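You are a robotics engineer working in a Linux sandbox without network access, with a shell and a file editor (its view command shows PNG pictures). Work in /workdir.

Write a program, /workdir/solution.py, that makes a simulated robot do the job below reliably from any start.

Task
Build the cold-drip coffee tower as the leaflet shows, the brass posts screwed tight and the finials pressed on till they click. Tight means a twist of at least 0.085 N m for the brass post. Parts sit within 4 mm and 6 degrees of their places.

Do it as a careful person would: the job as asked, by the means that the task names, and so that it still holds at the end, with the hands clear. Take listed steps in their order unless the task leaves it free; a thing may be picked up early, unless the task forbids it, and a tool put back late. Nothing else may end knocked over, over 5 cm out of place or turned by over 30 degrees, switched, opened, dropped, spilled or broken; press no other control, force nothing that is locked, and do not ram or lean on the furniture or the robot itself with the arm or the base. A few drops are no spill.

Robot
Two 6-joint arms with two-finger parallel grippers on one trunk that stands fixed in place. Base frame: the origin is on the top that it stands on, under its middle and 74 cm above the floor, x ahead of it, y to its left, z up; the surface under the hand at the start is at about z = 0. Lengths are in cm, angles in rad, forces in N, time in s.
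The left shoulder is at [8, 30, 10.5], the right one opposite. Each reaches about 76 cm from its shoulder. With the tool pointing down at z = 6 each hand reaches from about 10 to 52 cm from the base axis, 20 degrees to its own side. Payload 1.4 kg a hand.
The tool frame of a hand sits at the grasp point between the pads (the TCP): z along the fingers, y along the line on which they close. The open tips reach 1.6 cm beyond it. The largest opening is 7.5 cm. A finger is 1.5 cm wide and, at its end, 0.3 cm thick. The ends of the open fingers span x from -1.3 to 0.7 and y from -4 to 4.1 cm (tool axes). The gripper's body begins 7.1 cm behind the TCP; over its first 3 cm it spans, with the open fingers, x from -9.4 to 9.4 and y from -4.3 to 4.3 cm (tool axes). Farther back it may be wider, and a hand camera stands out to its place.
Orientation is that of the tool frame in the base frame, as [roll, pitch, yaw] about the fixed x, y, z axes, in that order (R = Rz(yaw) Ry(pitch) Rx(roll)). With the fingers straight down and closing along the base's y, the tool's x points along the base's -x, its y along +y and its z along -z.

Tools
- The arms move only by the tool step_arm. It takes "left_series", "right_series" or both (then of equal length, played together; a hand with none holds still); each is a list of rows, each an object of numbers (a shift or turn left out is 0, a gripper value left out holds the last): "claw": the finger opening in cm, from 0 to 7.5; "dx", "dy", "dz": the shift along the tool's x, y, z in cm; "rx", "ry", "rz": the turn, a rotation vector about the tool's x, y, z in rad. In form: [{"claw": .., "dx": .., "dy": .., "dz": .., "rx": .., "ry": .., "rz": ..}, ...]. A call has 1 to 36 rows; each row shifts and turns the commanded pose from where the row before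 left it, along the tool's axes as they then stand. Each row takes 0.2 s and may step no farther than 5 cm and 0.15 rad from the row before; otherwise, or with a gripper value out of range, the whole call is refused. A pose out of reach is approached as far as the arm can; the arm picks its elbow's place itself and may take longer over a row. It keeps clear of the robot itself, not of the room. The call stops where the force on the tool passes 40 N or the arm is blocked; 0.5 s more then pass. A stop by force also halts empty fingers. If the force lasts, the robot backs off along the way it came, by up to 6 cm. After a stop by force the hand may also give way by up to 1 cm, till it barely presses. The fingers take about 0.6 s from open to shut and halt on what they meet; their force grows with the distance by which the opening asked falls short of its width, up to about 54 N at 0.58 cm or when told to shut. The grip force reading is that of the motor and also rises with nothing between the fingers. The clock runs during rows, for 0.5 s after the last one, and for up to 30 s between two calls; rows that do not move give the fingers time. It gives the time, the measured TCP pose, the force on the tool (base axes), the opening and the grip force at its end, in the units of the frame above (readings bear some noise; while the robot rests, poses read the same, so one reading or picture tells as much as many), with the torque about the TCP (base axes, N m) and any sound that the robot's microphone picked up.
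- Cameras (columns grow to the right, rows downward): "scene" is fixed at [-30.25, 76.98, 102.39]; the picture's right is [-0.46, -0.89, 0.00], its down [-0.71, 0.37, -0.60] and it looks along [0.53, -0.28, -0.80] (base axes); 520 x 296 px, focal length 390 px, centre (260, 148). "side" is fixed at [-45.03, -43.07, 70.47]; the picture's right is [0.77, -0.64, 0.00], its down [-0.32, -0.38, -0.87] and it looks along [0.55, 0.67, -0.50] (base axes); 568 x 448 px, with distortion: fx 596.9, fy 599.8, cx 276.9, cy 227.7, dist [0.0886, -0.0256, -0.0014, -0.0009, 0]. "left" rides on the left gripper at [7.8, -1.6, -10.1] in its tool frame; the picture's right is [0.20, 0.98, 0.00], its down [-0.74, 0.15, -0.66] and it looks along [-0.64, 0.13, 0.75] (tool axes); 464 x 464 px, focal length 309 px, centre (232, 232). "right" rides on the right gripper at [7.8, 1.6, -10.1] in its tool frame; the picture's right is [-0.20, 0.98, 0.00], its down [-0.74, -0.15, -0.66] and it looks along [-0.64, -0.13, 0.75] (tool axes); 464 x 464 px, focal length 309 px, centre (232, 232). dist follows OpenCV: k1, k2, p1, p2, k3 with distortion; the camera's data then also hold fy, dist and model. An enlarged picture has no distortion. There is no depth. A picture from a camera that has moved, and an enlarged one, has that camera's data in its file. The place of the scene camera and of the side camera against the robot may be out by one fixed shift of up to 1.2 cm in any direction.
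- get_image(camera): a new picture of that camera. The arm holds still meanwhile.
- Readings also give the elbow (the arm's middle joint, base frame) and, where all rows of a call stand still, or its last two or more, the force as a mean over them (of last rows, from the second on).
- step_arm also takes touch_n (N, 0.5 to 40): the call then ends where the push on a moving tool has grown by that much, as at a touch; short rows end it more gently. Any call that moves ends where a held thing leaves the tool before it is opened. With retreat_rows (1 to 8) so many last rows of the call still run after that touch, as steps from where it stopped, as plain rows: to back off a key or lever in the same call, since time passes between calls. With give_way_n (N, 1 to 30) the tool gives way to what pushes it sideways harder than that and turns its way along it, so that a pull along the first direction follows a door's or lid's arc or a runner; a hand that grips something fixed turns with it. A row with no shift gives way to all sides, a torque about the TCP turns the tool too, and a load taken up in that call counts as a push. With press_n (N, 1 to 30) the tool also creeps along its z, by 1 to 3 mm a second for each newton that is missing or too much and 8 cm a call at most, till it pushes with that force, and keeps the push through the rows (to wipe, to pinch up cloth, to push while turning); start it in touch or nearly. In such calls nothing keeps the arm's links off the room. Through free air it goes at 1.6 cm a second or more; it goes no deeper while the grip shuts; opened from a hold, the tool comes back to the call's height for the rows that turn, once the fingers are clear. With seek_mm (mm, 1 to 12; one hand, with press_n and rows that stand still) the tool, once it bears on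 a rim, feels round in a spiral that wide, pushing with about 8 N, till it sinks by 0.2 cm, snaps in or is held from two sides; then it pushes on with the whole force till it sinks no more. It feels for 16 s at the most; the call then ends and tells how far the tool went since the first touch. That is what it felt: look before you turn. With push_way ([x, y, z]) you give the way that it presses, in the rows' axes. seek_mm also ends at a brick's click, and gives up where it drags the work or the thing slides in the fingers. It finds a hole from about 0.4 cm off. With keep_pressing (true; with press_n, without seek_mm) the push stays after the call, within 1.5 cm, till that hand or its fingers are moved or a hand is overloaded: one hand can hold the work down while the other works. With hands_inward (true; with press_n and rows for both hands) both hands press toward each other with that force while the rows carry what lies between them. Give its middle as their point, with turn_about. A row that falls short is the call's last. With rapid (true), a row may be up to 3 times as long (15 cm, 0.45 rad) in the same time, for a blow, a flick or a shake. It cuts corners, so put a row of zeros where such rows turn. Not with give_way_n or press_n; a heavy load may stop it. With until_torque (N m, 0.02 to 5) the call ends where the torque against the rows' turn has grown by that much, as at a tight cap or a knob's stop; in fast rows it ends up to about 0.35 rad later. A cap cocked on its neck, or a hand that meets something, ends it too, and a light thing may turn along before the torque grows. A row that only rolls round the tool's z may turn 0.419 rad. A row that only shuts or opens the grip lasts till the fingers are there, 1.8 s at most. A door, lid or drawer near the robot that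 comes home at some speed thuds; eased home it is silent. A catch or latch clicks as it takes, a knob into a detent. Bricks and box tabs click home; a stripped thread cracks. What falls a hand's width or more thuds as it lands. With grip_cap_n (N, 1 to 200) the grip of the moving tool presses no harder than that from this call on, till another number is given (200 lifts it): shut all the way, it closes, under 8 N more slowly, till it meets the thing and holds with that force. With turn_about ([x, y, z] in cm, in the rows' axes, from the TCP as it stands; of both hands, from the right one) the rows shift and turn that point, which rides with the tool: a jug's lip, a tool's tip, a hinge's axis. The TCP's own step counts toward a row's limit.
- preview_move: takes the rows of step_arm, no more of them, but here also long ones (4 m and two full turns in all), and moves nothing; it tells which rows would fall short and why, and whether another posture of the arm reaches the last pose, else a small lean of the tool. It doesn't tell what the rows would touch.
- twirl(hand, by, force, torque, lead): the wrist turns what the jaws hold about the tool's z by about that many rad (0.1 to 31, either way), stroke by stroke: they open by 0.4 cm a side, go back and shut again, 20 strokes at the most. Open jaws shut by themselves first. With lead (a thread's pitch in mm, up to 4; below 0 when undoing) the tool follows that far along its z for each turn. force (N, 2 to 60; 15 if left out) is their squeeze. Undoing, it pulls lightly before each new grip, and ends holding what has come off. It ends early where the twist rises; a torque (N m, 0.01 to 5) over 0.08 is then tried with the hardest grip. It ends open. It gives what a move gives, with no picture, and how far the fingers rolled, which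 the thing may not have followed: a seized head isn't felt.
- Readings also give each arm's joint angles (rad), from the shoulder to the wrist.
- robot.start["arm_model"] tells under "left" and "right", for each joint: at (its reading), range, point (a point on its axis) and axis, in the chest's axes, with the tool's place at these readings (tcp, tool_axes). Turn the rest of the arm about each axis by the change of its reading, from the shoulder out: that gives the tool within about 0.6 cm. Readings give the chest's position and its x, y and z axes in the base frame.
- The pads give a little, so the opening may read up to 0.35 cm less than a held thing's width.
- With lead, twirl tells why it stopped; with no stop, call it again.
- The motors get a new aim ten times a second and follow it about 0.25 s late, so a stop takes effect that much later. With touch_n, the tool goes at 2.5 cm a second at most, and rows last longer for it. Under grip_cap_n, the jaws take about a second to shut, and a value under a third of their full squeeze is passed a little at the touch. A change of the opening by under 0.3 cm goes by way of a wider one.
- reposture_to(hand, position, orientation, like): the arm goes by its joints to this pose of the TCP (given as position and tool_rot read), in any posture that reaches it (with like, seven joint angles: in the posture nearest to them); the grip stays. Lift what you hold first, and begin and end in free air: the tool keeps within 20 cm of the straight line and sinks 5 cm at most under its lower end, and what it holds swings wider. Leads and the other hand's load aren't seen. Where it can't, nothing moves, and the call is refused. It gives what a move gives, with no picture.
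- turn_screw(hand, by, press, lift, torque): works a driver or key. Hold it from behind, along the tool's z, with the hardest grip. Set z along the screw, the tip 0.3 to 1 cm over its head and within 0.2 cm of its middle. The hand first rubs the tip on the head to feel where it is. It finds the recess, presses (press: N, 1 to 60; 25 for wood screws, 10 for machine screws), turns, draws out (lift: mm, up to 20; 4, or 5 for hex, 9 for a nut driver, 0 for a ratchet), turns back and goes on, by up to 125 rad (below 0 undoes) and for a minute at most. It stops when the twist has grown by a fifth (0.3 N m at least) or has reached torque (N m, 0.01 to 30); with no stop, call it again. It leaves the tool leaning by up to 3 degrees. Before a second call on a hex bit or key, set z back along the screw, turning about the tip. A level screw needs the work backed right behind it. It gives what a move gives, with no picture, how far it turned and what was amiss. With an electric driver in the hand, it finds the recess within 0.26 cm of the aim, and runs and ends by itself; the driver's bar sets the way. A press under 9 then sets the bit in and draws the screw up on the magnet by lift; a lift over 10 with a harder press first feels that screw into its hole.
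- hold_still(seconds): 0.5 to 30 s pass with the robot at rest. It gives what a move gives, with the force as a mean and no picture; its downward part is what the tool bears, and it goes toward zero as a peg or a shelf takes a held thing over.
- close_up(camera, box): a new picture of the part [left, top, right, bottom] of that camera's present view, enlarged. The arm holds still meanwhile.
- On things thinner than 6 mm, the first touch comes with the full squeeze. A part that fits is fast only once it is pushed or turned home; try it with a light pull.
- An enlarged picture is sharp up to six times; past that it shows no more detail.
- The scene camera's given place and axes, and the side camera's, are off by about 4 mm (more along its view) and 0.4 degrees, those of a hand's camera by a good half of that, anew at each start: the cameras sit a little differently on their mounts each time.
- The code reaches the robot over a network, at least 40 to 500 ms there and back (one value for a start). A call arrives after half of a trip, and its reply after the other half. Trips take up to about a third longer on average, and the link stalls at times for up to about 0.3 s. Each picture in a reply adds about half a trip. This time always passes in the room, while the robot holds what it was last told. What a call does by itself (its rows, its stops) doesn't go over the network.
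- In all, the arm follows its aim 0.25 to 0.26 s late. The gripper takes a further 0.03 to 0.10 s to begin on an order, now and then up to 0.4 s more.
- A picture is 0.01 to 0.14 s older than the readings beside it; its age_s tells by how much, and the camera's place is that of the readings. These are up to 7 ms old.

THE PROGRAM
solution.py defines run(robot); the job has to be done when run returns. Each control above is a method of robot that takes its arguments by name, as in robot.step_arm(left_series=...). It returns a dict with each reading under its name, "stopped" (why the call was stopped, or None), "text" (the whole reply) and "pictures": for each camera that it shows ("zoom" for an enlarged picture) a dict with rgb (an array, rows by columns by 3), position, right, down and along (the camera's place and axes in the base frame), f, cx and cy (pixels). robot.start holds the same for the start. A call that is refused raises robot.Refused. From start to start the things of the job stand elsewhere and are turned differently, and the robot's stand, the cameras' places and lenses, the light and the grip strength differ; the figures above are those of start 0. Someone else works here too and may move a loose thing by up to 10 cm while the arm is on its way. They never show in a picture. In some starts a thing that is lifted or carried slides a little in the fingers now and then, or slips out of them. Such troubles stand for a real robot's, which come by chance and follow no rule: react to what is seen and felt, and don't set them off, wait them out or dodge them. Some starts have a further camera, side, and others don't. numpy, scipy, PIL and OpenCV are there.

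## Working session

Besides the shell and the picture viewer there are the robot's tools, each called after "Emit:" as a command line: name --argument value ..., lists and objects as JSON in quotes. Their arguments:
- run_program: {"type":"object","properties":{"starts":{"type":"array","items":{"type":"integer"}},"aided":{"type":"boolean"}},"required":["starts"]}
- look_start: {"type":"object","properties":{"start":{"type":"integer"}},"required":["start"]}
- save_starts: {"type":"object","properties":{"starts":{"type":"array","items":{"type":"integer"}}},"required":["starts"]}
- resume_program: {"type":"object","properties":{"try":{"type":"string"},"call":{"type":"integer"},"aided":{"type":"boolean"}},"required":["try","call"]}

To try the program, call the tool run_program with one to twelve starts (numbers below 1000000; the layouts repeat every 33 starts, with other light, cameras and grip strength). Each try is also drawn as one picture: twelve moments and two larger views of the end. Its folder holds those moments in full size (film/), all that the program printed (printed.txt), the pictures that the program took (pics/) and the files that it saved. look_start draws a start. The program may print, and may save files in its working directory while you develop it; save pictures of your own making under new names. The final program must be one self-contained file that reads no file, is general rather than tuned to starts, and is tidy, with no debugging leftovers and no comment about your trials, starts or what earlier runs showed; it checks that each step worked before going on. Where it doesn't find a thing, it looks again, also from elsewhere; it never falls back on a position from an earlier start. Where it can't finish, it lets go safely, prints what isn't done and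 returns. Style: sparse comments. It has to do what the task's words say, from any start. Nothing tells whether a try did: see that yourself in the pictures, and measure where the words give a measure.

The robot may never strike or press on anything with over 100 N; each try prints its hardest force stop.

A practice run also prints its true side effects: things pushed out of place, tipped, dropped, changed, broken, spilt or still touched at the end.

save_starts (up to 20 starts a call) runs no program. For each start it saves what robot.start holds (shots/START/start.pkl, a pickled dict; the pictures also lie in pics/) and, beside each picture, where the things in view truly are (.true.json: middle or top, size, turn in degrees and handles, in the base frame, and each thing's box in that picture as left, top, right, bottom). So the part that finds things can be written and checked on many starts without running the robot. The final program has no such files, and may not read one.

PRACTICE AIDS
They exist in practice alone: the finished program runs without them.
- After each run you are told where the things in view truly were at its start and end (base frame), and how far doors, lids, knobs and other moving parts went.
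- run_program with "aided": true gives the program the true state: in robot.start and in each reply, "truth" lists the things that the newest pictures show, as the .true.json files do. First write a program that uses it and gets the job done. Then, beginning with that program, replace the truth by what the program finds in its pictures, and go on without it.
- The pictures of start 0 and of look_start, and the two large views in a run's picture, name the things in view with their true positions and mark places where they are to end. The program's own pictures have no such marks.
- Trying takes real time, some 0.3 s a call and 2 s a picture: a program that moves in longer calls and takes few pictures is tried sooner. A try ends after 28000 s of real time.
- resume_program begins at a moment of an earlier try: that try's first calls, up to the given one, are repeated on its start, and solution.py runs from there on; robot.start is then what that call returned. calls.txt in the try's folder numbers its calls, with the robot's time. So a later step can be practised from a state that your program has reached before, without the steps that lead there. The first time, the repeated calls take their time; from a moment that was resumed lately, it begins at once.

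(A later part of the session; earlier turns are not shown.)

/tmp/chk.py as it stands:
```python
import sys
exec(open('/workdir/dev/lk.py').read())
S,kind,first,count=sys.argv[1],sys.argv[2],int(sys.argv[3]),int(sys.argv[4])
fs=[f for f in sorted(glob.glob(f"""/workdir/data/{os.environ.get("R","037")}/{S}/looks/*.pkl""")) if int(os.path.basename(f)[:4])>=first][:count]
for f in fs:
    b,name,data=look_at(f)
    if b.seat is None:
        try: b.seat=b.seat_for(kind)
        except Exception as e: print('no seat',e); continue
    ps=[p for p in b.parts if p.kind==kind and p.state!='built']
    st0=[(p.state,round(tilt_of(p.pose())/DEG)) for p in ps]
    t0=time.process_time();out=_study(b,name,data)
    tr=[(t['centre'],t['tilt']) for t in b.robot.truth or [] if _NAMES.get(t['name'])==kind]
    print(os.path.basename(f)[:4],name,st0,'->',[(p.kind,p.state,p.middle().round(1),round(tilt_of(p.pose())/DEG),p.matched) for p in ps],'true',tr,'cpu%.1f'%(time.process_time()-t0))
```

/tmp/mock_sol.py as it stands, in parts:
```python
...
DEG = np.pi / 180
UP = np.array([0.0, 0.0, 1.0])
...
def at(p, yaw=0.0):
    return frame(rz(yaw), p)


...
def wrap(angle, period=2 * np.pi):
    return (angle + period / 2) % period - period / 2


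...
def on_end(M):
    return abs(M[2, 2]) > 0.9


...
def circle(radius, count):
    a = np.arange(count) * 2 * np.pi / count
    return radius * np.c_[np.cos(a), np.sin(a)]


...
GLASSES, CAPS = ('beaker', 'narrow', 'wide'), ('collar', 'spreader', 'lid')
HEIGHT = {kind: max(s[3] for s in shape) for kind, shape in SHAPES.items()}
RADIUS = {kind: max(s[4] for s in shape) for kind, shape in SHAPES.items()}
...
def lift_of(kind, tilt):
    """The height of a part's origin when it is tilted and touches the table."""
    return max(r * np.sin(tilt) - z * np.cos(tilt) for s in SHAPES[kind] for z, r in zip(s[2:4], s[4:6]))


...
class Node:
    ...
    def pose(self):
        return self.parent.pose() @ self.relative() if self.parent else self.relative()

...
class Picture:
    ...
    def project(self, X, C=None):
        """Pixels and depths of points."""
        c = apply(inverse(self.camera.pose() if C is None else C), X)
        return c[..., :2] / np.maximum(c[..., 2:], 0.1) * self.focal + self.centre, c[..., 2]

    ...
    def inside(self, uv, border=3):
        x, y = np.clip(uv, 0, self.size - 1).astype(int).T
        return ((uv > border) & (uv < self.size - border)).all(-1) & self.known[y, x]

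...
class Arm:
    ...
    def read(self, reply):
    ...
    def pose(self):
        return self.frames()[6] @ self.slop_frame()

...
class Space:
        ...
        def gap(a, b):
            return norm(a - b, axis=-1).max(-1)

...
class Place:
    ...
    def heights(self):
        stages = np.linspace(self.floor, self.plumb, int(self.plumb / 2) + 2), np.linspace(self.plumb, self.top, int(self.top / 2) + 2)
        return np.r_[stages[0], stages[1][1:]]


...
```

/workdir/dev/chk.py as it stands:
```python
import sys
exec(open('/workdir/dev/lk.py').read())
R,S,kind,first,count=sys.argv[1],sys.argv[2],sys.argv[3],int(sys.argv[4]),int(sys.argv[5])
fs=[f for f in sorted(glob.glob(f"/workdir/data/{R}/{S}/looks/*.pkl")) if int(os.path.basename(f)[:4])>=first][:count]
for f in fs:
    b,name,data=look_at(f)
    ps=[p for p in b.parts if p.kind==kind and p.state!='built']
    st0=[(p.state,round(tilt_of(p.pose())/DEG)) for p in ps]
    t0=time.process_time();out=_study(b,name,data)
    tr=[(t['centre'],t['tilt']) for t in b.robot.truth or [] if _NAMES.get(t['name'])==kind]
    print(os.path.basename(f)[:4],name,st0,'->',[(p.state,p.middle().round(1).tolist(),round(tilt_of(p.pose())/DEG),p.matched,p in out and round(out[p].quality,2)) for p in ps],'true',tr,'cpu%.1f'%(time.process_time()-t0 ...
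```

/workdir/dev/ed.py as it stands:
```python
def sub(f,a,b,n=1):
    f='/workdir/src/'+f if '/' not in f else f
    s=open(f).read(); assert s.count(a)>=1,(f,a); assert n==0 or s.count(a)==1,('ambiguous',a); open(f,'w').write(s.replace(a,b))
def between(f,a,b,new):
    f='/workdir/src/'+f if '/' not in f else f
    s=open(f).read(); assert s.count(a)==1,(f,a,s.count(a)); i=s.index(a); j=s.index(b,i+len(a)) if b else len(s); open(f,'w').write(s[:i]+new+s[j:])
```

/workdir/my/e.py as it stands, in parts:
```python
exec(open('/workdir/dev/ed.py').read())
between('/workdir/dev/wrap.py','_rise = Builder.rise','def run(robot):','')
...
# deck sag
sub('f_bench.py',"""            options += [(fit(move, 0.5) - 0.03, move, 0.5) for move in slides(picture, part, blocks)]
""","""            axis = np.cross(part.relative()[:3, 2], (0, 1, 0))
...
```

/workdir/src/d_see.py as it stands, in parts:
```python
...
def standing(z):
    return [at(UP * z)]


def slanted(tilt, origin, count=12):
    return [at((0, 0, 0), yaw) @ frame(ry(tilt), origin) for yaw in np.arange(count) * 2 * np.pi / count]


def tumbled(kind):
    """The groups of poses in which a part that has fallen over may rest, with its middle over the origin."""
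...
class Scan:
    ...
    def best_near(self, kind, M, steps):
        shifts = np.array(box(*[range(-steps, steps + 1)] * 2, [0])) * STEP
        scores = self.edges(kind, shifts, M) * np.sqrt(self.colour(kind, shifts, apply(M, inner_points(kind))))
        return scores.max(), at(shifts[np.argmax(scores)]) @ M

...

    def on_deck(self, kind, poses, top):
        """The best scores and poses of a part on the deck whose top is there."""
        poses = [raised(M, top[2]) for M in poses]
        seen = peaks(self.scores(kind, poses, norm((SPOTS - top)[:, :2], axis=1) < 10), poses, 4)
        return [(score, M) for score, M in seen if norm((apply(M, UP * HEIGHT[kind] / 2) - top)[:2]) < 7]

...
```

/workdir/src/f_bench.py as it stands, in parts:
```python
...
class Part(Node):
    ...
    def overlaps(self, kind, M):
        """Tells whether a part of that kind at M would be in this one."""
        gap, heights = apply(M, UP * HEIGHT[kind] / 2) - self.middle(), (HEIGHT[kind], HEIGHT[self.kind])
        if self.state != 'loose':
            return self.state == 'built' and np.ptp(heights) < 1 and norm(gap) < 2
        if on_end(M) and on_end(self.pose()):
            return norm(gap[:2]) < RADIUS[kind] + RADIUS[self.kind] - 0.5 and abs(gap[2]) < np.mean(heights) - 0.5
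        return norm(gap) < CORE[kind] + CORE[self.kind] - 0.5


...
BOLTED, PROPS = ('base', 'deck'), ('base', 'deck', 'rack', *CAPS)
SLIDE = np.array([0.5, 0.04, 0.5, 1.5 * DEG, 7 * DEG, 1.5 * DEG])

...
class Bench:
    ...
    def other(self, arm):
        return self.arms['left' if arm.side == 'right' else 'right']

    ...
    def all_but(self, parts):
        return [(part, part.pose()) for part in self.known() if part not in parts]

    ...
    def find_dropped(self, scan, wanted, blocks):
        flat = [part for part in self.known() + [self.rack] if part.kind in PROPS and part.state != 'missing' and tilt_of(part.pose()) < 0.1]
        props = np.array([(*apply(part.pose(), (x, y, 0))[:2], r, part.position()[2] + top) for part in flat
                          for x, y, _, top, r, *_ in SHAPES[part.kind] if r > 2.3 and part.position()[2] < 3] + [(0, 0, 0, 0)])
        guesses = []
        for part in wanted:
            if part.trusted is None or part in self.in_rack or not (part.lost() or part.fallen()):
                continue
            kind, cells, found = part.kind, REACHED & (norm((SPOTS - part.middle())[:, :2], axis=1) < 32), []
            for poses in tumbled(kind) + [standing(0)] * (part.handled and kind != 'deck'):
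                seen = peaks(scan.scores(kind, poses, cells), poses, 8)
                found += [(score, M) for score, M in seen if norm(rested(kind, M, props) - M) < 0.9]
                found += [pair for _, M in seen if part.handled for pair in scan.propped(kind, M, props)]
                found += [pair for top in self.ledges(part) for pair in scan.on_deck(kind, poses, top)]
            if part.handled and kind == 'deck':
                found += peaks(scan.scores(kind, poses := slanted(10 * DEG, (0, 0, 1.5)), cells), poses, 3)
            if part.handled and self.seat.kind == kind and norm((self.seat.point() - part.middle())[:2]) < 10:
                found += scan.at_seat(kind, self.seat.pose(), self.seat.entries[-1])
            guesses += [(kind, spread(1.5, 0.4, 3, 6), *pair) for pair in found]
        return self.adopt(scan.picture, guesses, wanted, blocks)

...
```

```bash
cd /workdir && export OMP_NUM_THREADS=1 && python - <<'E'
exec(open('/workdir/dev/ed.py').read())
sub('f_bench.py',"""        if self.state != 'loose':
            return self.state == 'built' and np.ptp(heights) < 1 and norm(gap) < 2
""","""        if self.state == 'built' and self.kind in GLASSES and kind in CAPS:
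            return norm(gap[:2]) < RADIUS[self.kind] + 0.3 and abs(gap[2]) < heights[1] / 2 - 0.25
        if self.state != 'loose':
            return self.state == 'built' and np.ptp(heights) < 1 and norm(gap) < 2
""")
sub('f_bench.py',"""            for poses in tumbled(kind) + [standing(0)] * (part.handled and kind != 'deck'):
""","""            topples = kind in CAPS and on_end(part.pose())  # a cap stays on its edge only if it is set there
            for poses in tumbled(kind)[int(topples):] + [standing(0)] * (part.handled and kind != 'deck'):
""")
sub('f_bench.py',"""            if part.handled and kind == 'deck':
""","""            for other, M in self.all_but(wanted) if part.handled and kind in CAPS else []:
                if RADIUS[other.kind] > 2 and on_end(M) and norm((M[:3, 3] - part.middle())[:2]) < 28:
                    floor = 0 if other.state == 'loose' else FLOORS.get(other.kind)
                    found += scan.leaning(kind, other, floor) if floor is not None else []
            if part.handled and kind == 'deck':
""")
sub('f_bench.py',"SLIDE = np.array","FLOORS = {'base': 0, 'beaker': 2.39, 'narrow': 12.6, 'wide': 22.4}  # the level round these in the tower\nSLIDE = np.array")
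sub('d_see.py',"""    def on_deck(self""","""    def leaning(self, kind, thing, floor):
        \"\"\"The best scores and poses of a cap that stands on that level and leans on a round thing.\"\"\"
        middle, radius, half, found = thing.middle(), RADIUS[thing.kind], HEIGHT[kind] / 2, []
        if not self.picture.inside(self.picture.project(np.c_[middle[:2] + circle(radius + 2, 12), np.full(12, floor + 2)])[0]).any():
            return []
        for tilt in np.array([22, 36, 50, 64, 202, 216, 230, 244]) * DEG:
            z, slope = floor + lift_of(kind, abs(wrap(tilt))) + half * np.cos(tilt), tilt % np.pi
            rise = middle[2] + HEIGHT[thing.kind] / 2 - (thing.kind == 'base') - z + half * np.cos(slope)
            x = radius + min(rise / np.tan(slope), RADIUS[kind] * np.cos(slope)) + half * np.sin(slope)
            found += [self.best_near(kind, at(middle * [1, 1, 0]) @ M @ at(-half * UP), 3) for M in slanted(tilt, (x, 0, z), int(2.2 * x + 8))]
        found.sort(key=lambda pair: -pair[0])
        return [pair for pair in found[:4] if pair[0] > 0.2]

    def on_deck(self""")
E
for a in "331 collar" "343 collar" "345 spreader" "336 spreader"; do set -- $a; n=$(grep -A2 "INJECT $2" data/039/$1/log.txt | grep -E "^ +[0-9]+ t" | ([ $1 = 336 ] && head -1 || tail -1) | awk '{print $1}'); echo "== $a $n"; python dev/chk.py 039 $1 $2 $n 12 | cut -c1-170 > /tmp/c_$1.txt & [ $1 = 343 -o $1 = 336 ] && wait; done; for s in 331 343 345 336; do echo == $s; sed 's/np.float64//' /tmp/c_$s.txt; done
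```

```text
== 331 collar 391
== 343 collar 302
== 345 spreader 463
== 336 spreader 365
== 331
0393 left [('missing', 0)] -> [('loose', [44.6, 4.1, 2.4], 38, True, False)] true [([45.2, 3.8, 2.0], 38)] cpu1.8
0395 left [('missing', 0)] -> [('missing', [37.8, 13.7, 0.8], 0, False, False)] true [([45.2, 3.8, 2.0], 38)] cpu1.7
0397 left [('missing', 0)] -> [('loose', [45.0, 4.1, 2.1], 38, True, False)] true [([45.2, 3.8, 2.0], 38)] cpu1.7
0399 right [('missing', 0)] -> [('loose', [45.2, 4.1, 1.9], 39, True, False)] true [([45.2, 3.8, 2.0], 38)] cpu1.9
0400 side [('missing', 0)] -> [('missing', [37.8, 13.7, 0.8], 0, False, False)] true [([45.2, 3.8, 2.0], 38)] cpu1.9
0402 left [('loose', 90)] -> [('loose', [37.0, 26.2, 5.1], 90, False, (0.08))] true [([45.2, 3.8, 2.0], 38)] cpu2.9
0404 left [('loose', 90)] -> [('missing', [37.8, 13.7, 0.8], 0, False, (0.19))] true [([45.2, 3.8, 2.0], 38)] cpu3.9
0406 left [('missing', 0)] -> [('loose', [45.2, 3.8, 2.0], 37, True, False)] true [([45.2, 3.8, 2.0], 38)] cpu1.7
0408 right [('missing', 0)] -> [('loose', [45.4, 4.1, 1.9], 38, True, False)] true [([45.2, 3.8, 2.0], 38)] cpu1.9
0410 left [('missing', 0)] -> [('loose', [45.2, 3.9, 2.0], 37, True, False)] true [([45.2, 3.8, 2.0], 38)] cpu1.5
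0412 left [('missing', 0)] -> [('loose', [52.9, 38.1, 2.3], 145, True, False)] true [([45.2, 3.8, 2.0], 38)] cpu1.6
0414 left [('missing', 0)] -> [('loose', [45.2, 3.9, 2.0], 37, True, False)] true [([45.2, 3.8, 2.0], 38)] cpu1.6
== 343
0304 left [('missing', 0)] -> [('loose', [29.6, 44.1, 2.2], 44, True, False)] true [([29.4, 44.1, 2.1], 45)] cpu1.5
0306 left [('loose', 90)] -> [('loose', [27.7, 63.0, 2.8], 90, False, (0.12))] true [([29.4, 44.1, 2.1], 45)] cpu3.6
0308 left [('loose', 90)] -> [('missing', [32.7, 42.4, 0.8], 0, False, (0.14))] true [([29.4, 44.1, 2.1], 45)] cpu3.5
0310 left [('missing', 0)] -> [('loose', [50.3, 56.9, 1.9], 146, True, False)] true [([29.4, 44.1, 2.1], 45)] cpu1.3
0312 left [('missing', 0)] -> [('missing', [32.7, 42.4, 0.8], 0, False, False)] true [([29.4, 44.1, 2.1], 45)] cpu1.1
0314 left [('loose', 90)] -> [('loose', [29.8, 44.1, 2.1], 46, True, (0.15))] true [([29.4, 44.1, 2.1], 45)] cpu4.7
0316 left [('loose', 90)] -> [('loose', [29.8, 44.2, 2.1], 46, True, (0.24))] true [([29.4, 44.1, 2.1], 45)] cpu3.5
0318 left [('missing', 0)] -> [('loose', [29.8, 44.1, 2.0], 46, True, False)] true [([29.4, 44.1, 2.1], 45)] cpu1.6
0322 side [('missing', 0)] -> [('missing', [32.7, 42.4, 0.8], 0, False, False)] true [([29.4, 44.1, 2.1], 45)] cpu1.8
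0324 left [('missing', 0)] -> [('loose', [29.8, 44.1, 2.1], 45, True, False)] true [([29.4, 44.1, 2.1], 45)] cpu1.7
0326 left [('missing', 0)] -> [('loose', [29.8, 44.2, 2.1], 46, True, False)] true [([29.4, 44.1, 2.1], 45)] cpu1.3
0328 left [('loose', 90)] -> [('loose', [36.0, 41.8, 5.4], 92, True, (0.56))] true [([29.4, 44.1, 2.1], 45)] cpu0.3
== 345
0465 left [('missing', 0)] -> [('missing', [35.0, 7.5, 0.8], 0, False, False)] true [([34.1, 5.7, 2.4], 123)] cpu1.3
0467 left [('missing', 0)] -> [('missing', [35.0, 7.5, 0.8], 0, False, False)] true [([34.1, 5.7, 2.4], 123)] cpu2.1
0469 left [('missing', 0)] -> [('missing', [35.0, 7.5, 0.8], 0, False, False)] true [([34.1, 5.7, 2.4], 123)] cpu2.0
0471 left [('missing', 0)] -> [('missing', [35.0, 7.5, 0.8], 0, False, False)] true [([34.1, 5.7, 2.4], 123)] cpu1.3
0472 side [('missing', 0)] -> [('missing', [35.0, 7.5, 0.8], 0, False, False)] true [([34.1, 5.7, 2.4], 123)] cpu1.9
0474 left [('missing', 0)] -> [('missing', [35.0, 7.5, 0.8], 0, False, False)] true [([34.1, 5.7, 2.4], 123)] cpu2.1
0476 left [('missing', 0)] -> [('missing', [35.0, 7.5, 0.8], 0, False, False)] true [([34.1, 5.7, 2.4], 123)] cpu1.7
0478 left [('missing', 0)] -> [('missing', [35.0, 7.5, 0.8], 0, False, False)] true [([34.1, 5.7, 2.4], 123)] cpu1.5
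0480 right [('missing', 0)] -> [('loose', [34.0, 5.9, 2.4], 63, True, False)] true [([34.1, 5.7, 2.4], 123)] cpu2.2
0482 left [('missing', 0)] -> [('missing', [35.0, 7.5, 0.8], 0, False, False)] true [([34.1, 5.7, 2.4], 123)] cpu1.5
0484 left [('missing', 0)] -> [('missing', [35.0, 7.5, 0.8], 0, False, False)] true [([34.1, 5.7, 2.4], 123)] cpu1.6
0486 left [('missing', 0)] -> [('missing', [35.0, 7.5, 0.8], 0, False, False)] true [([34.1, 5.7, 2.4], 123)] cpu1.7
== 336
0368 left [('missing', 0)] -> [('missing', [33.8, 32.2, 0.8], 0, False, False)] true [([34.2, 32.9, 14.6], 51)] cpu1.5
0370 left [('missing', 0)] -> [('missing', [33.8, 32.2, 0.8], 0, False, False)] true [([34.2, 32.9, 14.6], 51)] cpu1.6
0372 left [('missing', 0)] -> [('missing', [33.8, 32.2, 0.8], 0, False, False)] true [([34.2, 32.9, 14.6], 51)] cpu1.6
0374 left [('missing', 0)] -> [('missing', [33.8, 32.2, 0.8], 0, False, False)] true [([34.2, 32.9, 14.6], 51)] cpu1.4
0375 side [('missing', 0)] -> [('missing', [33.8, 32.2, 0.8], 0, False, False)] true [([34.2, 32.9, 14.6], 51)] cpu1.8
0377 left [('missing', 0)] -> [('missing', [33.8, 32.2, 0.8], 0, False, False)] true [([34.2, 32.9, 14.6], 51)] cpu1.6
0379 left [('missing', 0)] -> [('missing', [33.8, 32.2, 0.8], 0, False, False)] true [([34.2, 32.9, 14.6], 51)] cpu1.3
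0381 right [('missing', 0)] -> [('missing', [33.8, 32.2, 0.8], 0, False, False)] true [([34.2, 32.9, 14.6], 51)] cpu2.0
0383 left [('loose', 89)] -> [('loose', [36.6, 33.6, 5.3], 89, False, False)] true [([34.2, 32.9, 14.6], 51)] cpu0.2
0385 left [('loose', 89)] -> [('loose', [36.6, 33.6, 5.3], 89, False, (0.34))] true [([34.2, 32.9, 14.6], 51)] cpu0.4
0387 left [('missing', 0)] -> [('missing', [33.8, 32.2, 0.8], 0, False, False)] true [([34.2, 32.9, 14.6], 51)] cpu1.4
0389 left [('missing', 0)] -> [('missing', [33.8, 32.2, 0.8], 0, False, False)] true [([34.2, 32.9, 14.6], 51)] cpu1.4
```

```bash
cd /workdir && ls && wc -l src/*.py && ls data && cat dev/mk.py && cat dev/mocks.sh
```

```text
data
dev
my
pics
runs
shots
solution.py
src
src_bak_038
src_bak_039
start0
   343 src/a_geom.py
   262 src/b_est.py
   131 src/c_arm.py
   192 src/d_see.py
   199 src/e_plan.py
   666 src/f_bench.py
   187 src/g_grip.py
   641 src/h_job.py
  2621 total
022
039
import sys,glob
src=''.join(open(f).read() for f in sorted(glob.glob('/workdir/src/[a-z]_*.py')))
if sys.argv[1:]!=['final']: src+=open('/workdir/dev/wrap.py').read().replace('#CFG#','CFG.update(%s)'%','.join(sys.argv[1:]))
compile(src,'solution.py','exec');open('/workdir/solution.py','w').write(src);print(len(src.split('\n')),'lines')
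#!/bin/bash
export OMP_NUM_THREADS=1; r=$1; shift
printf "%s\n" "$@" | xargs -P2 -n1 timeout 280 python /workdir/dev/mock.py $r 2>&1 | cut -c1-330
```

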